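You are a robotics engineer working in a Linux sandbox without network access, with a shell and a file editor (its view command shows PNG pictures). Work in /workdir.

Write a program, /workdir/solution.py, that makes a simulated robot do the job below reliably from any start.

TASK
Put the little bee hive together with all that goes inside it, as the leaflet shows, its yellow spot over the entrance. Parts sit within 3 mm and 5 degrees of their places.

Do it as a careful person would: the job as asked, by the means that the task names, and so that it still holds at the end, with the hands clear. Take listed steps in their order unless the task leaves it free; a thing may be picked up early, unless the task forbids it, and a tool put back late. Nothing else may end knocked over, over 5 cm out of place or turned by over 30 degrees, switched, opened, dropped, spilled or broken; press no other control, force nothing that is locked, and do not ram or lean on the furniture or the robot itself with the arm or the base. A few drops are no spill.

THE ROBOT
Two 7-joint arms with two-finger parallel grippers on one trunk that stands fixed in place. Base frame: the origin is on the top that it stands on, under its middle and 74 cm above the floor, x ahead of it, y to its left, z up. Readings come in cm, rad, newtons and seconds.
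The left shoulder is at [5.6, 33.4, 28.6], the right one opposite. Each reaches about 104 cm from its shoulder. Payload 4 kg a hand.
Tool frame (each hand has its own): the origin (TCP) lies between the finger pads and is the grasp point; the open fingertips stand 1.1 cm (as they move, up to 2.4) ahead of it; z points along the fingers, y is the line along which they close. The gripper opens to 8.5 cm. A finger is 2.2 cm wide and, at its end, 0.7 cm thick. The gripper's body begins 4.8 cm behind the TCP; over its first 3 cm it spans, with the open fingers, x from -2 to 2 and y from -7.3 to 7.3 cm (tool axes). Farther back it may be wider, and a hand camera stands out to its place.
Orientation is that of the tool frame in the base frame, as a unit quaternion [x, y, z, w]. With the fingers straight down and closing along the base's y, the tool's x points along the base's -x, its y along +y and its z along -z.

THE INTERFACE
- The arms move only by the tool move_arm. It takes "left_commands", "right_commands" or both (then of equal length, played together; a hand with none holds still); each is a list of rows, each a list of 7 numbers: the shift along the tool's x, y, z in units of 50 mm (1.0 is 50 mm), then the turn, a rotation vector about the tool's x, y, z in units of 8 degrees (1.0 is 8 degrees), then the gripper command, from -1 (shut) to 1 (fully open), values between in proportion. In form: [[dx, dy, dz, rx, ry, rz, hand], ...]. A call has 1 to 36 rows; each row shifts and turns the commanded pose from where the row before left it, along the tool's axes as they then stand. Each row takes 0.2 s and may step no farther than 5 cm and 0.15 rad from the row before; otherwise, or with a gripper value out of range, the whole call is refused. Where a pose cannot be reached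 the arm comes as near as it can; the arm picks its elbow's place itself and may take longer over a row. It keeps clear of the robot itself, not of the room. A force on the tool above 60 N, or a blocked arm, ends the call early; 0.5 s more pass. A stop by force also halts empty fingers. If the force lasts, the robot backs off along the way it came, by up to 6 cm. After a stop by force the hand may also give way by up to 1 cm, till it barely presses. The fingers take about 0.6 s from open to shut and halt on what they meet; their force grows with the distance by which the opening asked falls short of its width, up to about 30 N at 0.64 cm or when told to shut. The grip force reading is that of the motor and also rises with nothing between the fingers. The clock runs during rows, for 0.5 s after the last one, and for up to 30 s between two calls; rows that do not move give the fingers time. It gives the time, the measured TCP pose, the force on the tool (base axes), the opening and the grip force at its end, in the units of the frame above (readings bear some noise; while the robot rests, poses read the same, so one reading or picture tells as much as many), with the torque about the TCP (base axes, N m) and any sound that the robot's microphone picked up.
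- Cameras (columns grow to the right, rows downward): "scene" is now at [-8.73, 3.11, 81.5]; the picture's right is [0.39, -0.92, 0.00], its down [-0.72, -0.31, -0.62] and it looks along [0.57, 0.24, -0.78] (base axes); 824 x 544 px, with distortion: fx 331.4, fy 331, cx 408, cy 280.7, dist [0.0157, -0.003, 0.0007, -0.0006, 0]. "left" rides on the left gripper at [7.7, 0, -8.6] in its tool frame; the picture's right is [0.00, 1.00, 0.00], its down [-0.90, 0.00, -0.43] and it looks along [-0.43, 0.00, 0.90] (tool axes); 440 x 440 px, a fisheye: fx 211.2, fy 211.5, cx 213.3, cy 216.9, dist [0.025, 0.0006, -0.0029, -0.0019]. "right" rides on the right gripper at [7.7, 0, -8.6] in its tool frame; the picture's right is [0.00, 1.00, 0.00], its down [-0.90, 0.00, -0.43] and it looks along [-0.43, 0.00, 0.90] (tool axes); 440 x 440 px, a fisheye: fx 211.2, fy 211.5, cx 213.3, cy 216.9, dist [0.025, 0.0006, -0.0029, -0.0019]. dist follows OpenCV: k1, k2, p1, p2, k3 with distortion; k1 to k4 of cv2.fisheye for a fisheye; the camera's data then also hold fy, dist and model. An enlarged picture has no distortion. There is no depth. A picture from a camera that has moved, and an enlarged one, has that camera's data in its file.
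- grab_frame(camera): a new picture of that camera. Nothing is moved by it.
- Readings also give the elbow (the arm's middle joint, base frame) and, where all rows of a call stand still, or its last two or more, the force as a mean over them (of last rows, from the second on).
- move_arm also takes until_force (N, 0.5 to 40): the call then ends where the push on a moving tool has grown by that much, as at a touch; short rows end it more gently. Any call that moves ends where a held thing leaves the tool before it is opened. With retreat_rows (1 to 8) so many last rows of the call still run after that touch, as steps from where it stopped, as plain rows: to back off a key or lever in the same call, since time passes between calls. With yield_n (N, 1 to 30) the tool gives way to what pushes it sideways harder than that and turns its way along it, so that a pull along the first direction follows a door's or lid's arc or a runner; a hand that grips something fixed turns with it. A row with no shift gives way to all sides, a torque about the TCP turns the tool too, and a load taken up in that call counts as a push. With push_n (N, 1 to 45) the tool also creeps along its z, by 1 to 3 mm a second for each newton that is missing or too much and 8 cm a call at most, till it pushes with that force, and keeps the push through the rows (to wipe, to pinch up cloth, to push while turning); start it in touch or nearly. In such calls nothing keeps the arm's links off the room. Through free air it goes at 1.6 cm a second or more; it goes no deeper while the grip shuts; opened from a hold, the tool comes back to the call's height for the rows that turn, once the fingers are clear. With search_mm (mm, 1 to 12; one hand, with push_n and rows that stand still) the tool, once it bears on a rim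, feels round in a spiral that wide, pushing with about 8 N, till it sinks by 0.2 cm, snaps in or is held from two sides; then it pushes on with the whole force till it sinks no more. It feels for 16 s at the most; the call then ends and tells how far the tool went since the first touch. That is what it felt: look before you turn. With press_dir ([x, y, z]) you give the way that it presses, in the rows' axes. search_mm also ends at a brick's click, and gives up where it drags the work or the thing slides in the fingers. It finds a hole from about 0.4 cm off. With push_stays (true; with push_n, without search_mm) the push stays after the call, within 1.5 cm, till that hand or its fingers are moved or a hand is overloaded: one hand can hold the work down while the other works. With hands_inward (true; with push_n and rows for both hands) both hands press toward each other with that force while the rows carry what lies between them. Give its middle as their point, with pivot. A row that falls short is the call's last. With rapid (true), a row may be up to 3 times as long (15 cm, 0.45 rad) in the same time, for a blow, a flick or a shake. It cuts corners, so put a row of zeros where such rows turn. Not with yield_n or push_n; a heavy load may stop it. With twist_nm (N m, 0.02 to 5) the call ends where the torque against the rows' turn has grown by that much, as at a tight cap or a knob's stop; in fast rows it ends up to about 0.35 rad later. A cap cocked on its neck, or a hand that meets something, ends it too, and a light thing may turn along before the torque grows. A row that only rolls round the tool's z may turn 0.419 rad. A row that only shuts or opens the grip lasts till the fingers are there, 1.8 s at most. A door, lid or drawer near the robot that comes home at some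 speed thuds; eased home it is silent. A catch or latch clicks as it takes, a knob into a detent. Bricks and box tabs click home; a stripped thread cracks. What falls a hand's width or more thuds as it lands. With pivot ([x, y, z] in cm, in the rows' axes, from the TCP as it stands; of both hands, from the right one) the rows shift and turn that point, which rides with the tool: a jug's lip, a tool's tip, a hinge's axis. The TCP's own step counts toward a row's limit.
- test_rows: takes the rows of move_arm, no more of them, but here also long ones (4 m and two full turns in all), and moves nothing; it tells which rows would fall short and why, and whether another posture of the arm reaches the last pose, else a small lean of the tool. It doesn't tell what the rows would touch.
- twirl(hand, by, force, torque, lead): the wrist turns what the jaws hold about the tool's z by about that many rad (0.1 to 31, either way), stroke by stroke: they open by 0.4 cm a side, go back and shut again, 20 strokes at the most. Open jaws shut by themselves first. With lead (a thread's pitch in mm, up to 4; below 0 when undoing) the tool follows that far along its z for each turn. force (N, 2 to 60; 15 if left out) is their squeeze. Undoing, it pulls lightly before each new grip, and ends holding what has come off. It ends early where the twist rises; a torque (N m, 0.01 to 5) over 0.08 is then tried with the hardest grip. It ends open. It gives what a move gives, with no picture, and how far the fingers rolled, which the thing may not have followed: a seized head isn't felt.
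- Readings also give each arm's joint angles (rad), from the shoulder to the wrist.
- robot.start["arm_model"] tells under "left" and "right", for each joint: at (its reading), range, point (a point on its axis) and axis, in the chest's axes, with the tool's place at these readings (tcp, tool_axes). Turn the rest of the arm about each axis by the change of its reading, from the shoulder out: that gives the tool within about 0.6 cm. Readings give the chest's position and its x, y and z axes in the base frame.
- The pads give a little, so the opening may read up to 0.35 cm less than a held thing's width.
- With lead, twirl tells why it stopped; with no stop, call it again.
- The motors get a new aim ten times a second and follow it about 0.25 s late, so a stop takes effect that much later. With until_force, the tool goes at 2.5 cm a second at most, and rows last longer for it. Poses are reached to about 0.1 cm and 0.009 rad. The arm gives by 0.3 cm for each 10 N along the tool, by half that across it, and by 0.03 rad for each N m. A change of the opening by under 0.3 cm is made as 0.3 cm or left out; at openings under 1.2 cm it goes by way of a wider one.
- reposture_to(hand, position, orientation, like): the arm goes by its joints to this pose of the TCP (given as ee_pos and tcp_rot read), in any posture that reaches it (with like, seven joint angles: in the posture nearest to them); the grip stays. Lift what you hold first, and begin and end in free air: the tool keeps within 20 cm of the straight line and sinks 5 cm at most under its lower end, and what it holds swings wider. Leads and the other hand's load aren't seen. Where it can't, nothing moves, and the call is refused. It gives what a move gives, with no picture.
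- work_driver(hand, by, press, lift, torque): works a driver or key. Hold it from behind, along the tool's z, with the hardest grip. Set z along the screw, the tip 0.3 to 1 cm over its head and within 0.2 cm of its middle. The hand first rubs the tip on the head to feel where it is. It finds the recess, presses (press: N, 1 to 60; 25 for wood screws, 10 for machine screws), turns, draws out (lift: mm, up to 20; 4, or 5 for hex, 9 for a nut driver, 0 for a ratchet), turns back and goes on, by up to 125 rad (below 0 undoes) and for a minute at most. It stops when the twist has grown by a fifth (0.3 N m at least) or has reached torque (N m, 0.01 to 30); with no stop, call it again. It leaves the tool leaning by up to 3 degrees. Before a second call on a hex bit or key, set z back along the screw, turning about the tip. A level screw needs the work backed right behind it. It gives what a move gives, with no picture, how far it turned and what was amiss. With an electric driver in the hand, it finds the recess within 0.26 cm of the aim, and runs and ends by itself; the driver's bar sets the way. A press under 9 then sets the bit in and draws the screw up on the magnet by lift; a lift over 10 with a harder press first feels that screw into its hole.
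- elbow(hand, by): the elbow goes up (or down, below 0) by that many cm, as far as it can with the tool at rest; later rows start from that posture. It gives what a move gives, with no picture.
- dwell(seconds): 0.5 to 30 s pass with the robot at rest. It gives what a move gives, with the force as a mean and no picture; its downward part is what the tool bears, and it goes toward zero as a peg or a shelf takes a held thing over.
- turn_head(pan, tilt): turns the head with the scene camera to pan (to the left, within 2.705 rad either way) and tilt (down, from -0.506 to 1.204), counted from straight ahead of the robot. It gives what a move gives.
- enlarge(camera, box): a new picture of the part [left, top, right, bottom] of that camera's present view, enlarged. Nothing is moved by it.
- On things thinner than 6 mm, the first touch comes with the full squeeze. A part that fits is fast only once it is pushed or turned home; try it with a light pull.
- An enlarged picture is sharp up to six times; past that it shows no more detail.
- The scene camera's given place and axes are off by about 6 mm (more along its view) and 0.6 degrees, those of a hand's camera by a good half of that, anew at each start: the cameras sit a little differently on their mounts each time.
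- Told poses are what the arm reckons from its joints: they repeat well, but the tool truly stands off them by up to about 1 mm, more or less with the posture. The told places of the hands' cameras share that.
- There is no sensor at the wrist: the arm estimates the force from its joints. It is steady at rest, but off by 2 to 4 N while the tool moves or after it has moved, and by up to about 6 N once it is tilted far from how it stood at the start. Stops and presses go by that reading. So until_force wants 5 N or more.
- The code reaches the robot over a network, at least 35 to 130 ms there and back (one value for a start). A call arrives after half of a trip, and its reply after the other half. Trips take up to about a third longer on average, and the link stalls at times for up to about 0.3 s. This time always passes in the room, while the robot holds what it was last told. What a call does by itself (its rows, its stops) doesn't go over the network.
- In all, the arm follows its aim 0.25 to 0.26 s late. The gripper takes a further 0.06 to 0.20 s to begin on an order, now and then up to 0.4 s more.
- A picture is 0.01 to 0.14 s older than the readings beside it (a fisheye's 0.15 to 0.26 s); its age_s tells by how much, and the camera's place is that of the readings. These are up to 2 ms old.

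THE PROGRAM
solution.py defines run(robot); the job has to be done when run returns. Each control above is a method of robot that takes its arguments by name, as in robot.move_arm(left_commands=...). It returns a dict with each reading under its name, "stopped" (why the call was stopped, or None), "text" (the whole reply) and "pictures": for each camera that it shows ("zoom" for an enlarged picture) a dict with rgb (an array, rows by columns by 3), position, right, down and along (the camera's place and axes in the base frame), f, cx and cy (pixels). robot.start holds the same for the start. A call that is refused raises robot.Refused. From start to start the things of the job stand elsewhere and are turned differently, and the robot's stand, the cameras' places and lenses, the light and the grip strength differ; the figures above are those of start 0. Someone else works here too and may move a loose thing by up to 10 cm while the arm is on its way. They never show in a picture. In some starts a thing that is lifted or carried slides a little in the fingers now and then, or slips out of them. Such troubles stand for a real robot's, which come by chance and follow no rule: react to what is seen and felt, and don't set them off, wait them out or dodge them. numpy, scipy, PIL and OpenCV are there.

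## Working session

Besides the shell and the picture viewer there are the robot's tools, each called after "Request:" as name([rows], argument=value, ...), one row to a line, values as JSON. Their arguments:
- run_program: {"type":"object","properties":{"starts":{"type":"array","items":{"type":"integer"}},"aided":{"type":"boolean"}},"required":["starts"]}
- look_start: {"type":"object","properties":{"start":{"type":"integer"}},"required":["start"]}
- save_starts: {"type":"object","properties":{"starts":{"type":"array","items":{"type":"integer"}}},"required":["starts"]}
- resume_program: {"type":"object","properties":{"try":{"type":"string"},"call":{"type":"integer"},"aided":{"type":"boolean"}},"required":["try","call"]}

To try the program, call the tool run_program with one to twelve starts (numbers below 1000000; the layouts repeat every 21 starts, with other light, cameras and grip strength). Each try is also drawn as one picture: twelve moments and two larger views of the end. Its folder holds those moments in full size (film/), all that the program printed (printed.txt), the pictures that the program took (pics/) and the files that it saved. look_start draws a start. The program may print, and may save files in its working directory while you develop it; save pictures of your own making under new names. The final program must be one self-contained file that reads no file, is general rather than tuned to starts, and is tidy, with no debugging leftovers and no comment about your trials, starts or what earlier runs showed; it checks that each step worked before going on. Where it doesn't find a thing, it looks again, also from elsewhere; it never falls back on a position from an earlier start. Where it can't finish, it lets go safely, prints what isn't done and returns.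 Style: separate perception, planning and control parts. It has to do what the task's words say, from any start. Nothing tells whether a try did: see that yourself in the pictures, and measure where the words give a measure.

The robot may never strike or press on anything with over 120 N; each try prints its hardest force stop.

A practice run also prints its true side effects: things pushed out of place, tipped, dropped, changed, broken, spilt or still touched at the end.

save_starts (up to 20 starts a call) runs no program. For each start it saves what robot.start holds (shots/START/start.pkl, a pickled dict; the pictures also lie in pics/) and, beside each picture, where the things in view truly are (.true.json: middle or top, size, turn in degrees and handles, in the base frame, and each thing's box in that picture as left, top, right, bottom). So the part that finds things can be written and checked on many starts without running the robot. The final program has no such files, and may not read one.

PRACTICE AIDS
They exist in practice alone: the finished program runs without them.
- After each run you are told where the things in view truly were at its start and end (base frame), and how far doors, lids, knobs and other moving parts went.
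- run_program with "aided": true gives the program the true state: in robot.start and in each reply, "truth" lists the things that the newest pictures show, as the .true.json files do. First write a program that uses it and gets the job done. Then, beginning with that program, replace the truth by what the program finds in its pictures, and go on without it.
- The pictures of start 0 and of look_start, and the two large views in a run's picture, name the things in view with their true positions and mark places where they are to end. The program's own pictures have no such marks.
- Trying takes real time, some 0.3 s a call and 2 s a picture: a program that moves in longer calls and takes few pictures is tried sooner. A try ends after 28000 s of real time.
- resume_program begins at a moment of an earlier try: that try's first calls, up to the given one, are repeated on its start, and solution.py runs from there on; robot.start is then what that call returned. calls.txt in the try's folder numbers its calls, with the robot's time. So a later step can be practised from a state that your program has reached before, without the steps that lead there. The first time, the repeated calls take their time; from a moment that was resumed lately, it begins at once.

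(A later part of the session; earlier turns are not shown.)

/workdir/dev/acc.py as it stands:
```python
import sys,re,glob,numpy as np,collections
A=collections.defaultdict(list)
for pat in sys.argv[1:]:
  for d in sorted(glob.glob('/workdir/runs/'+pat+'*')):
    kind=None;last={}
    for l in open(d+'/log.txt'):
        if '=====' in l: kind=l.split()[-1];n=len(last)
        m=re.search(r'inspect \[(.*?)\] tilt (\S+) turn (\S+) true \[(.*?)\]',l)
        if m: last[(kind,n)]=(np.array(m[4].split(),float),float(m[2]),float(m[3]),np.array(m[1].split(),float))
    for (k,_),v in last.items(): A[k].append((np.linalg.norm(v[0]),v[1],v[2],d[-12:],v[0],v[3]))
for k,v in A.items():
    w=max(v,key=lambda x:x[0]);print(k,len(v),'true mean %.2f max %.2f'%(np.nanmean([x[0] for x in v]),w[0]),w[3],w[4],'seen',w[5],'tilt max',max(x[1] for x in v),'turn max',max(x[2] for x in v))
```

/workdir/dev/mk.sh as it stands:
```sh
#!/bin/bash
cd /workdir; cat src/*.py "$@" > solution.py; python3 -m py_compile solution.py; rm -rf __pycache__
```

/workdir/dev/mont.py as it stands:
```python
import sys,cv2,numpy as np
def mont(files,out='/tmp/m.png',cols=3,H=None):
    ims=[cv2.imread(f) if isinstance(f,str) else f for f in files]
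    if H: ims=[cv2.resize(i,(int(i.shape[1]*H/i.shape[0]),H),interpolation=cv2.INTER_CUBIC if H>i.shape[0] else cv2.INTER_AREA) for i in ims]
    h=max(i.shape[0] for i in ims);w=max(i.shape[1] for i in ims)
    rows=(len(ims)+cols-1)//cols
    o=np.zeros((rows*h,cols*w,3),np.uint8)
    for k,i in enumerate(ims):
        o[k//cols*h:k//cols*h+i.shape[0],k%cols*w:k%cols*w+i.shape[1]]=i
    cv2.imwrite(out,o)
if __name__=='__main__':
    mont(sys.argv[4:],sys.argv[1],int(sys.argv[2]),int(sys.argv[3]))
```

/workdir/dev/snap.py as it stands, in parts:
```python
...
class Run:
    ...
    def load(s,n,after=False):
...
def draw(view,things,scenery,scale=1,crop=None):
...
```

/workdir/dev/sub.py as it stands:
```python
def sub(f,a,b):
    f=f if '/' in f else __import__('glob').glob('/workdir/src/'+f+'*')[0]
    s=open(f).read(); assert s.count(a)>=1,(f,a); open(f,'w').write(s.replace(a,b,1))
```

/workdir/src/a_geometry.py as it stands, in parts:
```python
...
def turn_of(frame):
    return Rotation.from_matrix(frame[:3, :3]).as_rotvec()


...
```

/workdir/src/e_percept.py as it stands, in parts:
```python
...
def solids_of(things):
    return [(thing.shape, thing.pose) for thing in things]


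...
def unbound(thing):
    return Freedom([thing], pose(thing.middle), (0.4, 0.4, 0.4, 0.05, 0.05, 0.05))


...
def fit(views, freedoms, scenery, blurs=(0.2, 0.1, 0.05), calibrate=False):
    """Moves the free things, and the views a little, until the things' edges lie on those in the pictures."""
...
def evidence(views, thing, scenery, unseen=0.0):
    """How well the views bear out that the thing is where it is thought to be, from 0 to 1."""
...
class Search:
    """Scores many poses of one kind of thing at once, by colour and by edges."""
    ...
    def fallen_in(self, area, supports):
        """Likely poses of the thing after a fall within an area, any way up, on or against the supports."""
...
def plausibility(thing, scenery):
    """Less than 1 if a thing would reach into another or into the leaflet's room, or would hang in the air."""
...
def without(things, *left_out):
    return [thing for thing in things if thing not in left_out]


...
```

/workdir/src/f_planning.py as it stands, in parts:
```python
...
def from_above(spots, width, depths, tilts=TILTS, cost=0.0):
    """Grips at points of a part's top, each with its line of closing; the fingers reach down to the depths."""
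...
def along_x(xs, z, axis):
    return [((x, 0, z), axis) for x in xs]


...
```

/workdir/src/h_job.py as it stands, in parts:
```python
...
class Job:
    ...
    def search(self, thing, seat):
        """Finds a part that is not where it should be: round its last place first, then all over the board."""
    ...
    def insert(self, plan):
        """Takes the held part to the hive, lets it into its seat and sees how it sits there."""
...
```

```bash
cd /workdir; for d in runs/02[4-7]_start?? runs/02[0-3]_start* ; do awk -v d=$d '/===== /{k=$3} k=="fondant" && / plan /{p=$0} k=="fondant" && /held miss/{h=$0} k=="fondant" && /settle/{s=$0} k=="fondant" && /inspect|unseated/{sub(/.*(inspect|unseated fondant)/,"");sub(/.*held miss/,"",h);sub(/true.*/,"",h);sub(/.*\] \[/,"[",p);print substr(d,6), $0, "| held",h, p}' $d/log.txt; done | cut -c1-200
```

```text
024_start22  [-0.07 -0.01  0.03] tilt 3.4 turn 1.3 true [-0.   0.1  0. ] | held  [-0.05  0.02  2.24] tilt 0.3 turn 0.2  [ -0. -23.  -1.] w 3.2 open 5.2
024_start23  [-0.   -0.09  0.03] tilt 2.0 turn 0.6 true [ 0.  -0.1  0. ] | held  [-0.05 -0.11  2.19] tilt 0.3 turn 0.1  [ 0. -8. -0.] w 3.2 open 5.2
024_start24  [ 0.03 -0.01  0.06] tilt 0.1 turn 0.9 true [0. 0. 0.] | held  [0.05 0.02 2.28] tilt 0.5 turn 0.0  [ 0. -8. -0.] w 3.2 open 5.2
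024_start25  [-0.07 -0.08  0.11] tilt 3.4 turn 2.3 true [-0.1  0.   0. ] | held  [ 0.06 -0.06  2.27] tilt 0.1 turn 0.0  [-0. -8. -1.] w 3.2 open 5.2
024_start27  [-0.03 -0.28  0.02] tilt 0.6 turn 0.5 | held  [-0.04  0.03  2.13] tilt 0.0 turn 0.6  [-0. -8. -0.] w 3.2 open 5.2
024_start28  [0.21 0.16 0.09] tilt 1.3 turn 0.1 | held  [-0.09  0.02  2.07] tilt 0.4 turn 0.2  [-0. -8. -1.] w 3.2 open 5.2
026_start21  [-0.   -0.06  0.07] tilt 2.5 turn 0.3 true [ 0.  -0.1  0. ] | held  [ 0.01 -0.04  2.23] tilt 0.7 turn 0.5  [ -0. -23.  -0.] w 3.2 open 5.2
026_start26  [-0.05 -0.06  0.04] tilt 0.8 turn 0.8 true [0. 0. 0.] | held  [ 0.03 -0.05  2.18] tilt 0.1 turn 0.0  [ -0. -15.  -0.] w 3.2 open 5.2
026_start29  [0.13 0.01 0.02] tilt 0.7 turn 0.0 true [ 0.  0. -0.] | held  [ 0.02 -0.02  2.11] tilt 0.5 turn 0.1  [  0. -15.   0.] w 3.2 open 5.2
026_start30  [0.07 0.04 0.09] tilt 1.5 turn 0.6 true [-0.1  0.   0. ] | held  [0.07 0.01 2.14] tilt 0.5 turn 0.3  [ 0. -8.  0.] w 3.2 open 5.2
026_start31  [ 0.   -0.    0.04] tilt 0.8 turn 0.6 true [ 0. -0. -0.] | held  [0.   0.02 2.27] tilt 0.5 turn 0.3  [ -0. -15.  -0.] w 3.2 open 5.2
026_start32  [0.26 0.12 0.03] tilt 2.5 turn 0.1 | held  [0.02 0.   2.02] tilt 0.3 turn 0.2  [-0. -8. -0.] w 3.2 open 5.2
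027_start33  [-0.02 -0.04  0.05] tilt 0.8 turn 0.3 true [ 0.  -0.1  0. ] | held  [0.   0.02 2.19] tilt 0.4 turn 0.2  [ 0. -8.  0.] w 3.2 open 5.2
027_start34  [-0.06 -0.21  0.07] tilt 2.0 turn 0.5 true [-0.1 -0.1  0. ] | held  [0.05 0.03 1.7 ] tilt 0.0 turn 0.2  [ 0. -8.  0.] w 3.2 open 5.2
027_start35  [-0.22  0.07  0.05] tilt 0.5 turn 0.6 true [-0.2  0.1  0. ] | held  [0.01 0.05 2.29] tilt 0.2 turn 0.0  [-0. -8. -0.] w 3.2 open 5.2
027_start36  [-0.2   0.24  0.06] tilt 0.7 turn 0.1 | held  [0.  0.1 2.2] tilt 0.4 turn 0.1  [-0. -8. -0.] w 3.2 open 5.2
027_start37  [-0.   -0.01  0.03] tilt 2.8 turn 2.8 true [ 0.1 -0.1  0. ] | held  [0.08 0.05 2.17] tilt 0.3 turn 0.3  [ -0. -23.  -0.] w 3.2 open 5.2
021_start13  [ 0.01 -0.02  0.05] tilt 0.1 turn 0.6 true [-0. -0.  0.] | held  [-0.05  0.04  2.05] tilt 0.1 turn 0.4  [ 0. -8. -0.] w 3.2 open 5.2
022_start12  [-0.15  0.03  0.05] tilt 1.2 turn 0.3 true [ 0.1 -0.1  0. ] | held  [-0.04 -0.05  2.24] tilt 0.4 turn 0.4  [ 0. -8.  0.] w 3.2 open 5.2
022_start14  [-0.01  0.05  0.04] tilt 1.0 turn 0.1 true [-0.  0.  0.] | held  [-0.09  0.05  2.07] tilt 0.3 turn 0.1  [ 0. -8. -0.] w 3.2 open 5.2
022_start15  [0.03 0.27 0.01] tilt 1.0 turn 0.1 | held  [0.04 0.02 2.24] tilt 0.3 turn 0.1  [ 0. -8. -0.] w 3.2 open 5.2
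022_start16  [ 0.12 -0.07  0.01] tilt 0.7 turn 0.2 true [0.2 0.  0. ] | held  [-0.09 -0.    2.18] tilt 0.6 turn 0.1  [  0. -23.   0.] w 3.2 open 5.2
022_start17  [-0.04  0.06  0.01] tilt 1.9 turn 0.9 true [0.  0.1 0. ] | held  [-0.01 -0.02  2.03] tilt 0.3 turn 0.2  [  0. -23.   1.] w 3.2 open 5.2
022_start18  [-0.04  0.07  0.04] tilt 0.6 turn 2.7 true [0. 0. 0.] | held  [-0.01  0.03  2.16] tilt 0.4 turn 0.2  [ 0. -8.  0.] w 3.2 open 5.2
022_start19  [ 0.01 -0.01  0.12] tilt 3.9 turn 0.1 | held  [0.03 0.05 2.08] tilt 0.2 turn 0.2  [  0. -23.   0.] w 3.2 open 5.2
023_start1104  [0.18 0.03 0.03] tilt 0.6 turn 0.4 true [-0.1  0.   0. ] | held  [ 0.02 -0.06  2.09] tilt 0.3 turn 0.5  [ -0. -23.  -0.]
023_start1105  [-0.1   0.19  0.06] tilt 0.6 turn 0.1 true [ 0.1 -0.1  0. ] | held  [ 0.03 -0.03  2.25] tilt 0.6 turn 0.0  [0. 0. 0.] w 3.2 open 5.2
023_start1108  [ 0.19 -0.07  0.09] tilt 2.3 turn 0.1 true [ 0.2 -0.2  0. ] | held  [-0.02 -0.05  2.2 ] tilt 0.6 turn 0.2  [  0. -23.   0.] w 3.2 open 5.2awk: fatal: cannot open file `runs/025_start26/log.txt' for reading: No such file or directory
awk: fatal: cannot open file `runs/020_start1103/log.txt' for reading: No such file or directory
```

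```bash
cd /workdir; python3 - <<'E'
import sys; sys.path.insert(0,'dev')
from sub import sub
sub('f','''from_above(along_x((0, -2, 2), 6.8, Y), 3.2, (1.7, 1.0)),''','''from_above(along_x((0, -2, 2), 6.8, Y), 3.2, (1.1, 1.7)),''')
E
dev/mk.sh dev/tail.py
```

```text
(no output)
```

Request:
run_program(starts=[38,39,40,42,43,44,45,46,1110,1111], aided=true)

```text
start 38: the program ran to its end; ended at 642 s after 398 calls; force stops 0; side effects: none; picture: runs/028_start38/film.png
truly, at the start (base frame, cm): entrance block middle [69.5, 8.5, 1.6], turned 90.0 degrees; hive body middle [49.5, -14.0, 5.9], turned 90.0 degrees; wax frame middle [66.5, -26.0, 6.0], turned 90.0 degrees; wax frame middle [66.5, -21.0, 6.0], turned 90.0 degrees; wax frame middle [66.5, -16.0, 6.0], turned 90.0 degrees; wax frame middle [66.5, -11.0, 6.0], turned 90.0 degrees; queen excluder middle [66.5, -6.0, 7.0], turned 90.0 degrees; frame feeder middle [67.0, 29.0, 4.7], turned 90.0 degrees; fondant block middle [68.0, 0.5, 4.3], turned 90.0 degrees; crown board middle [67.0, 45.0, 2.8], turned 90.0 degrees; queen cell plug middle [69.5, 17.0, 3.0], turned 90.0 degrees; feed hole cork middle [69.5, 22.2, 2.0], turned 90.0 degrees; hive roof middle [50.0, 42.0, 4.5], turned 90.0 degrees; hive leaflet middle [30.8, 21.5, 13.3], turned 89.0 degrees; hive floor middle [53.2, 13.0, 2.7], turned 90.0 degrees; hive board middle [58.0, 13.0, 1.8], turned 90.0 degrees
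truly, at the end (base frame, cm): hive body middle [52.0, 13.0, 8.5], turned 90.0 degrees; hive roof middle [52.0, 13.1, 16.3], turned 90.0 degrees; hive leaflet middle [30.8, 21.5, 13.3], turned 89.0 degrees; hive floor middle [53.3, 13.0, 2.7], turned 90.0 degrees; hive board middle [58.0, 13.0, 1.8], turned 90.0 degrees
The hive is together.
t 642 pics 216 cpu 183

start 39: the program ran to its end; ended at 624 s after 399 calls; force stops 0; side effects: none; picture: runs/028_start39/film.png
truly, at the start (base frame, cm): entrance block middle [69.5, 13.5, 1.6], turned 90.0 degrees; hive body middle [49.5, -9.0, 5.9], turned 90.0 degrees; wax frame middle [66.5, -21.0, 6.0], turned 90.0 degrees; wax frame middle [66.5, -16.0, 6.0], turned 90.0 degrees; wax frame middle [66.5, -11.0, 6.0], turned 90.0 degrees; wax frame middle [66.5, -6.0, 6.0], turned 90.0 degrees; queen excluder middle [66.5, -1.0, 7.0], turned 90.0 degrees; frame feeder middle [67.0, 34.0, 4.7], turned 90.0 degrees; fondant block middle [68.0, 5.5, 4.3], turned 90.0 degrees; crown board middle [67.0, 50.0, 2.8], turned 90.0 degrees; queen cell plug middle [69.5, 22.0, 3.0], turned 90.0 degrees; feed hole cork middle [69.5, 27.2, 2.0], turned 90.0 degrees; hive roof middle [50.0, 47.0, 4.5], turned 90.0 degrees; hive leaflet middle [29.7, 22.1, 13.3], turned 89.0 degrees; hive floor middle [53.3, 18.0, 2.7], turned 90.0 degrees; jar of marmalade middle [9.0, 65.0, 17.0], turned -10.0 degrees
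truly, at the end (base frame, cm): hive body middle [52.0, 18.0, 8.5], turned 90.0 degrees; hive roof middle [52.1, 18.1, 16.3], turned 90.0 degrees; hive leaflet middle [29.7, 22.1, 13.3], turned 89.0 degrees; hive floor middle [53.3, 18.0, 2.7], turned 90.0 degrees; hive board middle [58.0, 18.0, 1.8], turned 90.0 degrees
The hive is together.
t 624 pics 216 cpu 181

start 40: the program ran to its end; ended at 626 s after 398 calls; force stops 0; side effects: none; picture: runs/028_start40/film.png
truly, at the start (base frame, cm): entrance block middle [74.5, 8.5, 1.6], turned 90.0 degrees; hive body middle [54.5, -14.0, 5.9], turned 90.0 degrees; wax frame middle [71.5, -26.0, 6.0], turned 90.0 degrees; wax frame middle [71.5, -21.0, 6.0], turned 90.0 degrees; wax frame middle [71.5, -16.0, 6.0], turned 90.0 degrees; wax frame middle [71.5, -11.0, 6.0], turned 90.0 degrees; queen excluder middle [71.5, -6.0, 7.0], turned 90.0 degrees; frame feeder middle [72.0, 29.0, 4.7], turned 90.0 degrees; fondant block middle [73.0, 0.5, 4.3], turned 90.0 degrees; crown board middle [72.0, 45.0, 2.8], turned 90.0 degrees; queen cell plug middle [74.5, 17.0, 3.0], turned 90.0 degrees; feed hole cork middle [74.5, 22.2, 2.0], turned 90.0 degrees; hive roof middle [55.0, 42.0, 4.5], turned 90.0 degrees; hive leaflet middle [34.9, 23.5, 13.3], turned 93.0 degrees; hive floor middle [58.2, 13.0, 2.7], turned 90.0 degrees; jar of marmalade middle [14.0, 60.0, 17.0], turned -10.0 degrees
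truly, at the end (base frame, cm): hive body middle [57.0, 13.0, 8.5], turned 90.0 degrees; hive roof middle [56.9, 13.0, 16.3], turned 90.0 degrees; hive leaflet middle [34.9, 23.5, 13.3], turned 93.0 degrees; hive floor middle [58.3, 13.0, 2.7], turned 90.0 degrees; hive board middle [63.0, 13.0, 1.8], turned 90.0 degrees
The hive is together.
t 626 pics 216 cpu 181

start 42: the program ran to its end; ended at 669 s after 428 calls; force stops 0; side effects: none; picture: runs/028_start42/film.png
truly, at the start (base frame, cm): entrance block middle [74.5, 8.5, 1.6], turned 90.0 degrees; hive body middle [54.5, -14.0, 5.9], turned 90.0 degrees; wax frame middle [71.5, -26.0, 6.0], turned 90.0 degrees; wax frame middle [71.5, -21.0, 6.0], turned 90.0 degrees; wax frame middle [71.5, -16.0, 6.0], turned 90.0 degrees; wax frame middle [71.5, -11.0, 6.0], turned 90.0 degrees; queen excluder middle [71.5, -6.0, 7.0], turned 90.0 degrees; frame feeder middle [72.0, 29.0, 4.7], turned 90.0 degrees; fondant block middle [73.0, 0.5, 4.3], turned 90.0 degrees; crown board middle [72.0, 45.0, 2.8], turned 90.0 degrees; queen cell plug middle [74.5, 17.0, 3.0], turned 90.0 degrees; feed hole cork middle [74.5, 22.2, 2.0], turned 90.0 degrees; hive roof middle [55.0, 42.0, 4.5], turned 90.0 degrees; hive leaflet middle [34.7, 21.7, 13.3], turned 90.0 degrees; hive floor middle [58.3, 13.0, 2.7], turned 90.0 degrees; hive board middle [63.0, 13.0, 1.8], turned 90.0 degrees
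truly, at the end (base frame, cm): hive body middle [57.0, 13.0, 8.5], turned 90.0 degrees; hive roof middle [57.0, 13.0, 16.3], turned 90.0 degrees; hive leaflet middle [34.7, 21.7, 13.3], turned 90.0 degrees; hive floor middle [58.3, 13.0, 2.7], turned 90.0 degrees; hive board middle [63.0, 13.0, 1.8], turned 90.0 degrees
The hive is together.
t 670 pics 224 cpu 199
347 found frame [ 71.3  -26.07   5.95] [-0.  -0.  -0.5] rr [-0.1   0.03 -0.05]

start 43: the program ran to its end; ended at 619 s after 399 calls; force stops 0; side effects: none; picture: runs/028_start43/film.png
truly, at the start (base frame, cm): entrance block middle [74.5, 8.5, 1.6], turned 90.0 degrees; hive body middle [54.5, -14.0, 5.9], turned 90.0 degrees; wax frame middle [71.5, -26.0, 6.0], turned 90.0 degrees; wax frame middle [71.5, -21.0, 6.0], turned 90.0 degrees; wax frame middle [71.5, -16.0, 6.0], turned 90.0 degrees; wax frame middle [71.5, -11.0, 6.0], turned 90.0 degrees; queen excluder middle [71.5, -6.0, 7.0], turned 90.0 degrees; frame feeder middle [72.0, 29.0, 4.7], turned 90.0 degrees; fondant block middle [73.0, 0.5, 4.3], turned 90.0 degrees; crown board middle [72.0, 45.0, 2.8], turned 90.0 degrees; queen cell plug middle [74.5, 17.0, 3.0], turned 90.0 degrees; feed hole cork middle [74.5, 22.2, 2.0], turned 90.0 degrees; hive roof middle [55.0, 42.0, 4.5], turned 90.0 degrees; hive leaflet middle [35.5, 22.3, 13.3], turned 91.0 degrees; hive floor middle [58.3, 13.0, 2.7], turned 90.0 degrees; jar of marmalade middle [14.0, 60.0, 17.0], turned -10.0 degrees
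truly, at the end (base frame, cm): hive body middle [57.0, 13.1, 8.5], turned 90.0 degrees; hive roof middle [56.9, 13.0, 16.3], turned 90.0 degrees; hive leaflet middle [35.5, 22.3, 13.3], turned 91.0 degrees; hive floor middle [58.3, 13.0, 2.7], turned 90.0 degrees; hive board middle [63.0, 13.0, 1.8], turned 90.0 degrees
The hive is together.
t 619 pics 216 cpu 181

start 44: the program ran to its end; ended at 618 s after 399 calls; force stops 0; side effects: none; picture: runs/028_start44/film.png
truly, at the start (base frame, cm): entrance block middle [69.5, 13.5, 1.6], turned 90.0 degrees; hive body middle [49.5, -9.0, 5.9], turned 90.0 degrees; wax frame middle [66.5, -21.0, 6.0], turned 90.0 degrees; wax frame middle [66.5, -16.0, 6.0], turned 90.0 degrees; wax frame middle [66.5, -11.0, 6.0], turned 90.0 degrees; wax frame middle [66.5, -6.0, 6.0], turned 90.0 degrees; queen excluder middle [66.5, -1.0, 7.0], turned 90.0 degrees; frame feeder middle [67.0, 34.0, 4.7], turned 90.0 degrees; fondant block middle [68.0, 5.5, 4.3], turned 90.0 degrees; crown board middle [67.0, 50.0, 2.8], turned 90.0 degrees; queen cell plug middle [69.5, 22.0, 3.0], turned 90.0 degrees; feed hole cork middle [69.5, 27.2, 2.0], turned 90.0 degrees; hive roof middle [50.0, 47.0, 4.5], turned 90.0 degrees; hive leaflet middle [28.2, 25.1, 13.3], turned 93.0 degrees; hive floor middle [53.2, 18.0, 2.7], turned 90.0 degrees; hive board middle [58.0, 18.0, 1.8], turned 90.0 degrees
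truly, at the end (base frame, cm): hive body middle [52.0, 18.0, 8.5], turned 90.0 degrees; hive roof middle [52.1, 18.1, 16.3], turned 90.0 degrees; hive leaflet middle [28.2, 25.1, 13.3], turned 93.0 degrees; hive floor middle [53.3, 18.0, 2.7], turned 90.0 degrees; hive board middle [58.0, 18.0, 1.8], turned 90.0 degrees
The hive is together.
t 618 pics 216 cpu 181

start 45: the program ran to its end; ended at 628 s after 412 calls; force stops 0; side effects: none; picture: runs/028_start45/film.png
truly, at the start (base frame, cm): entrance block middle [69.5, 13.5, 1.6], turned 90.0 degrees; hive body middle [49.5, -9.0, 5.9], turned 90.0 degrees; wax frame middle [66.5, -21.0, 6.0], turned 90.0 degrees; wax frame middle [66.5, -16.0, 6.0], turned 90.0 degrees; wax frame middle [66.5, -11.0, 6.0], turned 90.0 degrees; wax frame middle [66.5, -6.0, 6.0], turned 90.0 degrees; queen excluder middle [66.5, -1.0, 7.0], turned 90.0 degrees; frame feeder middle [67.0, 34.0, 4.7], turned 90.0 degrees; fondant block middle [68.0, 5.5, 4.3], turned 90.0 degrees; crown board middle [67.0, 50.0, 2.8], turned 90.0 degrees; queen cell plug middle [69.5, 22.0, 3.0], turned 90.0 degrees; feed hole cork middle [69.5, 27.2, 2.0], turned 90.0 degrees; hive roof middle [50.0, 47.0, 4.5], turned 90.0 degrees; hive leaflet middle [28.0, 21.8, 13.3], turned 86.0 degrees; hive floor middle [53.3, 18.0, 2.7], turned 90.0 degrees; hive board middle [58.0, 18.0, 1.8], turned 90.0 degrees
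truly, at the end (base frame, cm): hive body middle [52.0, 18.1, 8.5], turned 90.0 degrees; hive roof middle [52.0, 18.2, 16.3], turned 91.0 degrees; hive leaflet middle [28.0, 21.8, 13.3], turned 86.0 degrees; hive floor middle [53.3, 18.0, 2.7], turned 90.0 degrees; hive board middle [58.0, 18.0, 1.8], turned 90.0 degrees
The hive is together.
t 628 pics 218 cpu 184

start 46: the program ran to its end; ended at 688 s after 429 calls; force stops 0; side effects: none; picture: runs/028_start46/film.png
truly, at the start (base frame, cm): entrance block middle [69.5, 13.5, 1.6], turned 90.0 degrees; hive body middle [49.5, -9.0, 5.9], turned 90.0 degrees; wax frame middle [66.5, -21.0, 6.0], turned 90.0 degrees; wax frame middle [66.5, -16.0, 6.0], turned 90.0 degrees; wax frame middle [66.5, -11.0, 6.0], turned 90.0 degrees; wax frame middle [66.5, -6.0, 6.0], turned 90.0 degrees; queen excluder middle [66.5, -1.0, 7.0], turned 90.0 degrees; frame feeder middle [67.0, 34.0, 4.7], turned 90.0 degrees; fondant block middle [68.0, 5.5, 4.3], turned 90.0 degrees; crown board middle [67.0, 50.0, 2.8], turned 90.0 degrees; queen cell plug middle [69.5, 22.0, 3.0], turned 90.0 degrees; feed hole cork middle [69.5, 27.2, 2.0], turned 90.0 degrees; hive roof middle [50.0, 47.0, 4.5], turned 90.0 degrees; hive floor middle [53.3, 18.0, 2.7], turned 90.0 degrees; hive leaflet middle [28.9, 24.6, 13.3], turned 85.0 degrees; hive board middle [58.0, 18.0, 1.8], turned 90.0 degrees
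truly, at the end (base frame, cm): hive body middle [52.0, 17.9, 8.5], turned 90.0 degrees; hive roof middle [52.1, 17.9, 16.3], turned 90.0 degrees; hive leaflet middle [28.9, 24.6, 13.3], turned 85.0 degrees; hive floor middle [53.3, 18.0, 2.7], turned 90.0 degrees; hive board middle [58.0, 18.0, 1.8], turned 90.0 degrees
The hive is together.
t 688 pics 224 cpu 197
454 found fondant [67.95  5.34  4.3 ] [-0.  -0.  -0.3] rr [-0.05 -0.06 -0.  ]

start 1110: the program ran to its end; ended at 392 s after 147 calls; force stops 0; side effects: none; picture: runs/028_start1110/film.png
truly, at the start (base frame, cm): entrance block middle [69.5, 13.5, 1.6], turned 90.0 degrees; hive body middle [49.5, -9.0, 5.9], turned 90.0 degrees; wax frame middle [66.5, -21.0, 6.0], turned 90.0 degrees; wax frame middle [66.5, -16.0, 6.0], turned 90.0 degrees; wax frame middle [66.5, -11.0, 6.0], turned 90.0 degrees; wax frame middle [66.5, -6.0, 6.0], turned 90.0 degrees; queen excluder middle [66.5, -1.0, 7.0], turned 90.0 degrees; frame feeder middle [67.0, 34.0, 4.7], turned 90.0 degrees; fondant block middle [68.0, 5.5, 4.3], turned 90.0 degrees; crown board middle [67.0, 50.0, 2.8], turned 90.0 degrees; queen cell plug middle [69.5, 22.0, 3.0], turned 90.0 degrees; feed hole cork middle [69.5, 27.2, 2.0], turned 90.0 degrees; hive roof middle [50.0, 47.0, 4.5], turned 90.0 degrees; hive leaflet middle [29.7, 22.1, 13.3], turned 89.0 degrees; hive floor middle [53.3, 18.0, 2.7], turned 90.0 degrees; hive board middle [58.0, 18.0, 1.8], turned 90.0 degrees
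truly, at the end (base frame, cm): entrance block middle [57.8, 13.5, 2.8], turned 90.0 degrees; hive body middle [52.0, 18.1, 8.5], turned 90.0 degrees; wax frame middle [66.5, -21.0, 6.0], turned 90.0 degrees; wax frame middle [66.5, -16.0, 6.0], turned 90.0 degrees; wax frame middle [66.5, -11.0, 6.0], turned 90.0 degrees; wax frame middle [66.5, -6.0, 6.0], turned 90.0 degrees; queen excluder middle [56.9, 24.1, 13.7], turned -74.0 degrees; frame feeder middle [67.0, 34.0, 4.7], turned 90.0 degrees; fondant block middle [68.0, 5.5, 4.3], turned 90.0 degrees; crown board middle [67.0, 50.0, 2.8], turned 90.0 degrees; queen cell plug middle [69.5, 22.0, 3.0], turned 90.0 degrees; feed hole cork middle [69.5, 27.2, 2.0], turned 90.0 degrees; hive roof middle [50.0, 47.0, 4.5], turned 90.0 degrees; hive leaflet middle [29.7, 22.1, 13.3], turned 89.0 degrees; hive floor middle [53.3, 18.0, 2.7], turned 90.0 degrees; hive board middle [58.0, 18.0, 1.8], turned 90.0 degrees
Stopped: no plan twice.
Not in place: excluder, frame, frame, frame, frame, feeder, fondant, crown, cork, plug, roof.
t 392 pics 70 cpu 171
96 INJECT block 6 at [57.8, 13.51, 9.1]
109 found block [59.85 13.38  2.82] [   6.     0.1 -179.4] rr [-0.05 -0.02  0.02]
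225 INJECT excluder 18 at [51.54, 20.93, 29.21]
240 found excluder [51.54 21.77 13.59] [ 50.3 -92.5 -93. ] rr [ 0.04 -0.03 -0.11]
240 no plan
240 shove excluder ('left', array([48.09, 15.8 , 16.  ]), array([50.39, 19.78, 16.  ]))
291 found excluder [53.08 24.03 13.7 ] [83.  40.6 40.8] rr [-0.02  0.03  0.  ]
291 no plan
291 shove excluder ('left', array([43.67, 24.03, 16.13]), array([48.27, 24.03, 16.13]))
328 found excluder [57.04 24.11 13.67] [-82.  -44.   44.1] rr [ 0.04  0.01 -0.03]
328 no plan
328 shove excluder ('left', array([66.4 , 24.11, 16.11]), array([61.8 , 24.11, 16.11]))
370 found excluder [56.89 24.12 13.69] [-81.8 -44.3  44.3] rr [-0.01  0.02 -0.01]
370 no plan
370 Impasse build_in no plan twice
370 SKIP excluder

start 1111: the program ran to its end; ended at 1235 s after 460 calls; force stops 0; side effects: none; picture: runs/028_start1111/film.png
truly, at the start (base frame, cm): entrance block middle [74.5, 8.5, 1.6], turned 90.0 degrees; hive body middle [54.5, -14.0, 5.9], turned 90.0 degrees; wax frame middle [71.5, -26.0, 6.0], turned 90.0 degrees; wax frame middle [71.5, -21.0, 6.0], turned 90.0 degrees; wax frame middle [71.5, -16.0, 6.0], turned 90.0 degrees; wax frame middle [71.5, -11.0, 6.0], turned 90.0 degrees; queen excluder middle [71.5, -6.0, 7.0], turned 90.0 degrees; frame feeder middle [72.0, 29.0, 4.7], turned 90.0 degrees; fondant block middle [73.0, 0.5, 4.3], turned 90.0 degrees; crown board middle [72.0, 45.0, 2.8], turned 90.0 degrees; queen cell plug middle [74.5, 17.0, 3.0], turned 90.0 degrees; feed hole cork middle [74.5, 22.2, 2.0], turned 90.0 degrees; hive roof middle [55.0, 42.0, 4.5], turned 90.0 degrees; hive leaflet middle [34.9, 23.5, 13.3], turned 93.0 degrees; hive floor middle [58.3, 13.0, 2.7], turned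 90.0 degrees; jar of marmalade middle [14.0, 60.0, 17.0], turned -10.0 degrees
truly, at the end (base frame, cm): entrance block middle [62.7, 8.5, 2.8], turned -90.0 degrees; hive body middle [57.0, 12.9, 8.5], turned 90.0 degrees; wax frame middle [56.9, 8.8, 9.4], turned 90.0 degrees; wax frame middle [49.1, 0.4, 5.5], turned -122.0 degrees; wax frame middle [56.9, 11.5, 9.4], turned 90.0 degrees; wax frame middle [57.0, 14.2, 9.4], turned 90.0 degrees; queen excluder middle [56.9, 16.0, 8.2], turned 90.0 degrees; frame feeder middle [72.0, 29.0, 4.7], turned 90.0 degrees; fondant block middle [73.0, 0.5, 4.3], turned 90.0 degrees; crown board middle [72.0, 45.0, 2.8], turned 90.0 degrees; queen cell plug middle [74.5, 17.0, 3.0], turned 90.0 degrees; feed hole cork middle [74.5, 22.2, 2.0], turned 90.0 degrees; hive roof middle [55.0, 42.0, 4.5], turned 90.0 degrees; hive leaflet middle [34.9, 23.5, 13.3], turned 93.0 degrees; hive floor middle [58.2, 13.0, 2.7], turned 90.0 degrees; hive board middle [63.0, 13.0, 1.8], turned 90.0 degrees
Stopped: the frame could not be brought to its seat.
Not in place: frame, feeder, fondant, crown, cork, plug, roof.
t 1235 pics 245 cpu 541
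104 INJECT block 7 at [62.83, 9.13, 8.81]
118 found block [63.34  9.21  2.69] [ 33.4  84.3 -34.2] rr [ 0.04 -0.09 -0.01]
191 handed over block
238 INJECT body 13 at [51.14, 11.56, 17.19]
258 found body [57.07  9.35  8.53] [ 0.  -0.1 -0.2] rr [-0.03  0.05  0.03]
455 INJECT frame 11 at [67.1, -12.54, 27.89]
474 found frame [ 68.59 -20.27   3.79] [85.7 -0.9 -0.7] rr [-0.01  0.03  0.09]
552 INJECT frame 27 at [52.25, -1.4, 27.34]
688 found frame [80.41  5.93  5.18] [ -9.7 -60.9 -95.5] rr [23.51 -2.87 -4.22]
726 Setback grasp the part is not between the fingers
801 found frame [57.19  7.52 11.82] [ 4.1 -1.  -0. ] rr [ 0.29 -1.28  2.42]
824 Setback pick the part is not where it was
903 found frame [57.18  7.39 12.05] [ 3.4 -1.   0.5] rr [ 0.28 -1.41  2.65]
925 Setback pick the part is not where it was
1007 found frame [57.19  7.47 12.08] [ 3.9 -0.8  0.3] rr [ 0.29 -1.33  2.68]
1028 Setback pick the part is not where it was
1108 found frame [57.19  7.48 12.03] [ 3.9 -1.   0.3] rr [ 0.29 -1.32  2.63]
1131 Setback pick the part is not where it was
1211 found frame [57.14  7.45 12.07] [ 3.8 -0.5  0.4] rr [ 0.24 -1.35  2.67]
1211 Impasse build_in the frame could not be brought to its seat
1211 SKIP frame
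```

```bash
cd /workdir; awk '$1>545 && $1<830' runs/028_start1111/log.txt | cut -c1-230; python3 dev/acc.py 028_start?? 
```

```text
 551.8 !! INJECT frame 27 at [52.25, -1.4, 27.34]
 551.8 !! Setback go the part slipped out
 551.8  > back_off
 554.0  > search
 567.5   #62 recover False frame [48.42 -0.97 11.96] [ 34.1  70.1 115.3] moved [0. 0. 0.] ev 0.09 [0.13, 0.08, 0.01, 0.16]  true [49.1, 0.4, 5.5] y-122.0 t32 err [-0.68 -1.37  6.46] cpu 13.0
 596.5   #63 recover False frame [48.42 -0.97 11.96] [ 34.1  70.1 115.3] moved [0. 0. 0.] ev 0.11 [0.12, 0.08, 0.17, 0.12, 0.01, 0.15]  true [49.1, 0.4, 5.5] y-122.0 t32 err [-0.68 -1.37  6.46] cpu 19.1
 630.0   #64 recover False frame [48.42 -0.97 11.96] [ 34.1  70.1 115.3] moved [0. 0. 0.] ev 0.08 [0.04, 0.22, 0.01, 0.15]  true [49.1, 0.4, 5.5] y-122.0 t32 err [-0.68 -1.37  6.46] cpu 16.4
 655.1   #65 recover False frame [48.42 -0.97 11.96] [ 34.1  70.1 115.3] moved [0. 0. 0.] ev 0.13 [0.35, 0.03, 0.04, 0.15]  true [49.1, 0.4, 5.5] y-122.0 t32 err [-0.68 -1.37  6.46] cpu 16.9
 688.1   #66 recover True frame [80.41  5.93  5.18] [ -9.7 -60.9 -95.5] moved [31.99  6.91 -6.77] ev 0.66 [0.53, 0.89, 0.79, 0.57]  true [56.9, 8.8, 9.4] y90.0 t0 err [23.51 -2.87 -4.22] cpu 18.3
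 688.1 !! found frame [80.41  5.93  5.18] [ -9.7 -60.9 -95.5] rr [23.51 -2.87 -4.22]
 688.1  plan left [56.92  6.14  4.3 ] [-47. -26.  76.] [-0. -0. -0.] w 1.4 open 3.4
 688.1  > pick
 718.6   #67 refresh cpu 0.3 [0.73 0.83 0.41 0.89 0.76 0.73 0.75 0.85 0.48 0.78 0.86 0.45 0.91 0.69 0.67 0.81]
 718.6   #68 confirm True frame [80.41  5.93  5.18] [ -9.7 -60.9 -95.5] moved [0. 0. 0.] ev 0.47 [0.19, 0.61, 0.42, 0.52]  true [56.9, 8.8, 9.4] y90.0 t0 err [23.51 -2.87 -4.22] cpu 2.9
 726.4    feel True [-0.04 -0.02 -0.02] F [-1.3  3.2 -1.4]
 726.4   #69 confirm False frame [80.41  5.93  5.18] [ -9.7 -60.9 -95.5] moved [0. 0. 0.] ev 0.41 [0.24, 0.49]  true [56.9, 8.8, 9.4] y90.0 t0 err [23.51 -2.87 -4.22] cpu 1.5
 726.4 !! Setback grasp the part is not between the fingers
 726.4  > back_off
 730.4  > search
 743.9   #70 recover False frame [80.41  5.93  5.18] [ -9.7 -60.9 -95.5] moved [0. 0. 0.] ev 0.27 [0.18, 0.07, 0.6, 0.5]  true [56.9, 8.8, 9.4] y90.0 t0 err [23.51 -2.87 -4.22] cpu 13.6
 766.1   #71 recover False frame [80.41  5.93  5.18] [ -9.7 -60.9 -95.5] moved [0. 0. 0.] ev 0.19 [0.18, 0.07, 0.09, 0.08, 0.48, 0.52]  true [56.9, 8.8, 9.4] y90.0 t0 err [23.51 -2.87 -4.22] cpu 19.1
 801.3   #72 recover True frame [57.19  7.52 11.82] [ 4.1 -1.  -0. ] moved [-23.22   1.58   6.63] ev 0.52 [0.71, 0.4, 0.52, 0.36]  true [56.9, 8.8, 9.4] y90.0 t0 err [ 0.29 -1.28  2.42] cpu 18.0
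 801.3 !! found frame [57.19  7.52 11.82] [ 4.1 -1.  -0. ] rr [ 0.29 -1.28  2.42]
 801.3  plan left [56.92  6.14  4.3 ] [ 4. -1. -0.] [-0. -0. -0.] w 1.4 open 3.4
 801.3  > pick
 823.8   #73 refresh cpu 0.3 [0.68 0.8  0.44 0.77 0.64 0.78 0.75 0.6  0.34 0.69 0.66 0.5  0.6  0.79 0.71 0.63]
 823.8   #74 confirm False frame [57.19  7.52 11.82] [ 4.1 -1.  -0. ] moved [0. 0. 0.] ev 0.36 [0.28, 0.41, 0.37, 0.31]  true [56.9, 8.8, 9.4] y90.0 t0 err [ 0.29 -1.28  2.42] cpu 2.5
 823.8 !! Setback pick the part is not where it was
 823.8  > back_off
 829.4  > search
block 10 true mean 0.09 max 0.17 /028_start39 [-0.06 -0.16 -0.03] seen [-0.02  0.08 -0.  ] tilt max 2.4 turn max 0.5
body 10 true mean 0.10 max 0.12 28_start1110 [-0.06  0.1  -0.04] seen [-0.01  0.07  0.  ] tilt max 0.1 turn max 0.3
excluder 9 true mean 0.07 max 0.11 /028_start40 [ 0.01 -0.1   0.05] seen [ 0.02 -0.03 -0.02] tilt max 2.1 turn max 0.6
frame 35 true mean 0.08 max 0.15 /028_start44 [0.1  0.1  0.05] seen [-0.06 -0.03 -0.  ] tilt max 2.2 turn max 0.5
feeder 8 true mean 0.07 max 0.13 /028_start43 [-0.06 -0.1   0.05] seen [ 0.01 -0.02 -0.  ] tilt max 0.2 turn max 0.5
fondant 8 true mean 0.14 max 0.22 /028_start39 [0.1 0.2 0. ] seen [0.08 0.2  0.04] tilt max 2.5 turn max 0.6
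crown 8 true mean 0.09 max 0.14 /028_start43 [-0.09 -0.1   0.05] seen [-0.08 -0.05 -0.04] tilt max 0.2 turn max 0.4
cork 8 true mean 0.08 max 0.13 /028_start40 [ 0.08 -0.1  -0.  ] seen [ 0.06 -0.02 -0.02] tilt max 0.8 turn max 0.0
plug 8 true mean 0.11 max 0.13 /028_start40 [ 0.11 -0.05 -0.05] seen [ 0.06 -0.   -0.  ] tilt max 0.7 turn max 0.0
roof 8 true mean 0.11 max 0.15 /028_start39 [ 0.1   0.1  -0.05] seen [ 0.07 -0.01 -0.02] tilt max 0.3 turn max 0.4
```

View /workdir/runs/028_start1111/film.png

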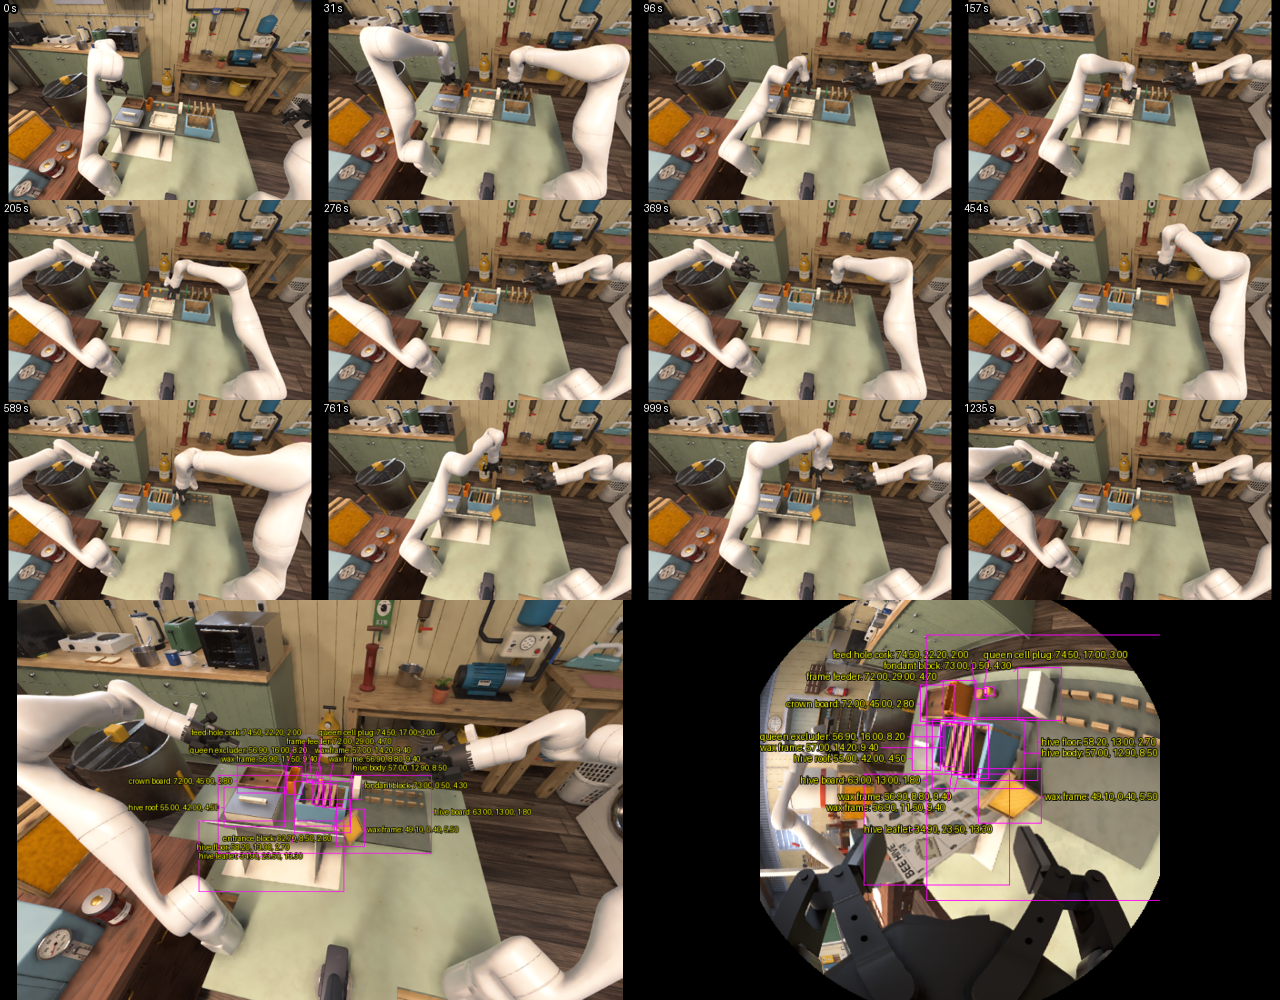

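```bash
cd /workdir; cat > /tmp/t2.py <<'E'
exec(open('/workdir/dev/snap.py').read().split("if __name__")[0])
R=Run('028_start1111')
sc,V,t,d=R.load(62)
print(d['args'][0],[x for x in d['truth'] if 'leaflet' in x['name'] or x['name']=='wax frame' and x['centre'][0]<50])
others=without(sc.things,t);s=Search(V,t.kind,others)
P=s.fallen_in(d['args'][0],solids_of(others))
best=None
for p in P:
    t.pose=p;fit(V,[unbound(t)],sc.things);e=evidence(V,t,sc.things)
    print(t.middle,np.degrees(turn_of(t.pose)),'%.2f'%e,plausibility(t,sc.things))
    if not best or e>best[0]: best=(e,t.pose)
t.pose=best[1]
mont([draw(v,[t],sc.things,2,2) for v in V],'/tmp/m.png',4,320)
E
OMP_NUM_THREADS=1 python3 /tmp/t2.py
```

```text
(array([ 46.95, -13.97]), array([61.42, 12.03])) [{'name': 'wax frame', 'centre': [49.1, 0.4, 5.5], 'size': [1.4, 11.4, 10.1], 'yaw': -122.0, 'tilt': 32, 'foot_top_z': [0.9, 10.2]}, {'name': 'hive leaflet', 'centre': [34.9, 23.5, 13.3], 'size': [42.0, 19.3, 26.5], 'yaw': 93.0, 'tilt': 0, 'foot_top_z': [0.0, 26.5]}]
[49.14  0.45  5.53] [ 11.79  41.36 142.83] 0.85 0.4
[49.14  0.45  5.53] [ 11.79  41.36 142.84] 0.85 0.4
[49.14  0.45  5.53] [ 11.79  41.36 142.84] 0.85 0.4
[49.14  0.45  5.53] [ 11.78  41.36 142.83] 0.85 0.4
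[49.14  0.45  5.53] [ 11.79  41.36 142.83] 0.85 0.4
[49.14  0.45  5.53] [-31.44   8.96 -31.27] 0.85 0.4
[48.66  0.44  5.26] [-110.13   67.1   121.62] 0.58 0.4
[48.87  0.04  4.88] [ -45.78 -159.17   45.05] 0.66 0.4
[49.24  0.13  5.14] [103.98  -1.52  89.49] 0.63 0.4
[49.13  0.33  5.28] [144.36 -40.12  -8.74] 0.56 0.4
[48.72  0.44  5.15] [-48.48 -80.06  -3.48] 0.57 0.4
[49.35  0.39  5.18] [ -3.06  95.42 -49.41] 0.56 0.4
```

View /tmp/m.png

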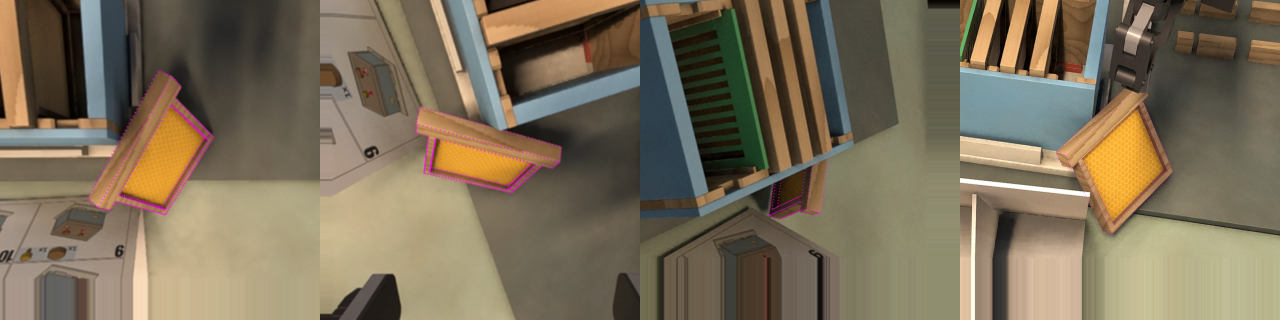

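```bash
cd /workdir; python3 - <<'E'
import re,glob,numpy as np
T=[];F=[]
for f in sorted(glob.glob('runs/0[12]*/log.txt')):
    if f<'runs/018': continue
    for l in open(f):
        m=re.search(r'#(\d+) recover True (\w+) .* ev (\S+) (\[.*?\]).* err \[(.*?)\]',l)
        if m:
            e=np.linalg.norm(np.array(m[5].split(),float))
            (T if e<.6 else F).append((float(m[3]),m[2],f.split('/')[1][:3]+'_'+f.split('start')[1].split('/')[0]+'#'+m[1],m[4],round(e,1)))
T.sort();print(len(T),[t[0] for t in T]);[print(t) for t in T[:10]];print('false');[print(t) for t in sorted(F)]
E
```

```text
182 [0.59, 0.62, 0.62, 0.63, 0.66, 0.66, 0.67, 0.67, 0.68, 0.68, 0.68, 0.68, 0.7, 0.7, 0.71, 0.71, 0.72, 0.73, 0.73, 0.73, 0.74, 0.74, 0.75, 0.75, 0.75, 0.75, 0.75, 0.76, 0.76, 0.76, 0.76, 0.77, 0.77, 0.77, 0.78, 0.78, 0.78, 0.78, 0.79, 0.79, 0.79, 0.79, 0.8, 0.8, 0.8, 0.8, 0.8, 0.81, 0.81, 0.81, 0.81, 0.82, 0.82, 0.82, 0.82, 0.82, 0.82, 0.82, 0.82, 0.82, 0.82, 0.83, 0.83, 0.83, 0.83, 0.83, 0.83, 0.83, 0.83, 0.84, 0.84, 0.84, 0.84, 0.84, 0.84, 0.84, 0.84, 0.84, 0.84, 0.84, 0.84, 0.84, 0.85, 0.85, 0.85, 0.85, 0.85, 0.85, 0.85, 0.85, 0.85, 0.85, 0.85, 0.85, 0.85, 0.85, 0.85, 0.86, 0.86, 0.86, 0.86, 0.86, 0.86, 0.86, 0.86, 0.86, 0.86, 0.86, 0.86, 0.86, 0.86, 0.87, 0.87, 0.87, 0.87, 0.87, 0.87, 0.87, 0.87, 0.87, 0.87, 0.87, 0.88, 0.88, 0.88, 0.88, 0.88, 0.88, 0.88, 0.88, 0.88, 0.88, 0.88, 0.88, 0.88, 0.88, 0.88, 0.88, 0.88, 0.88, 0.88, 0.88, 0.88, 0.88, 0.88, 0.88, 0.89, 0.89, 0.89, 0.89, 0.89, 0.89, 0.89, 0.89, 0.89, 0.89, 0.89, 0.89, 0.89, 0.89, 0.89, 0.89, 0.9, 0.9, 0.9, 0.9, 0.9, 0.9, 0.91, 0.91, 0.91, 0.91, 0.91, 0.91, 0.91, 0.92, 0.92, 0.93, 0.93, 0.93, 0.94, 0.94]
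(0.59, 'excluder', '027_36#23', '[0.82, 0.58, 0.43, 0.83]', np.float64(0.2))
(0.62, 'fondant', '027_9003#40', '[0.93, 0.88, 0.27, 0.5]', np.float64(0.2))
(0.62, 'frame', '019_1100#44', '[0.96, 0.91, 0.34, 0.64]', np.float64(0.1))
(0.63, 'excluder', '027_36#30', '[0.49, 0.75, 0.54, 0.84]', np.float64(0.2))
(0.66, 'crown', '023_1108#98', '[0.63, 0.84, 0.63, 0.7]', np.float64(0.2))
(0.66, 'excluder', '027_36#34', '[0.81, 0.55, 0.49, 0.88]', np.float64(0.1))
(0.67, 'excluder', '023_1108#28', '[0.83, 0.56, 0.57, 0.79]', np.float64(0.2))
(0.67, 'plug', '023_1105#133', '[0.61, 0.74, 0.62, 0.0]', np.float64(0.3))
(0.68, 'crown', '023_1108#99', '[0.75, 0.68, 0.56, 0.76]', np.float64(0.2))
(0.68, 'excluder', '023_1109#30', '[0.83, 0.62, 0.0, 0.63]', np.float64(0.2))
false
(0.48, 'plug', '023_1104#115', '[0.61, 0.53, 0.3, 0.0]', np.float64(102.2))
(0.49, 'plug', '023_1104#118', '[0.62, 0.55, 0.3, 0.0]', np.float64(102.2))
(0.5, 'plug', '023_1104#121', '[0.62, 0.56, 0.3, 0.0]', np.float64(102.2))
(0.51, 'frame', '028_1111#77', '[0.68, 0.38, 0.51, 0.36]', np.float64(3.0))
(0.52, 'frame', '028_1111#72', '[0.71, 0.4, 0.52, 0.36]', np.float64(2.8))
(0.52, 'plug', '023_1104#112', '[0.71, 0.61, 0.3, 0.0]', np.float64(102.0))
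(0.54, 'frame', '028_1111#82', '[0.75, 0.45, 0.52, 0.35]', np.float64(3.0))
(0.54, 'frame', '028_1111#87', '[0.77, 0.39, 0.53, 0.36]', np.float64(3.0))
(0.54, 'frame', '028_1111#92', '[0.77, 0.43, 0.51, 0.36]', np.float64(3.0))
(0.64, 'frame', '019_1100#55', '[0.7, 0.75, 0.0, 0.55]', np.float64(19.2))
(0.66, 'frame', '028_1111#66', '[0.53, 0.89, 0.79, 0.57]', np.float64(24.1))
```

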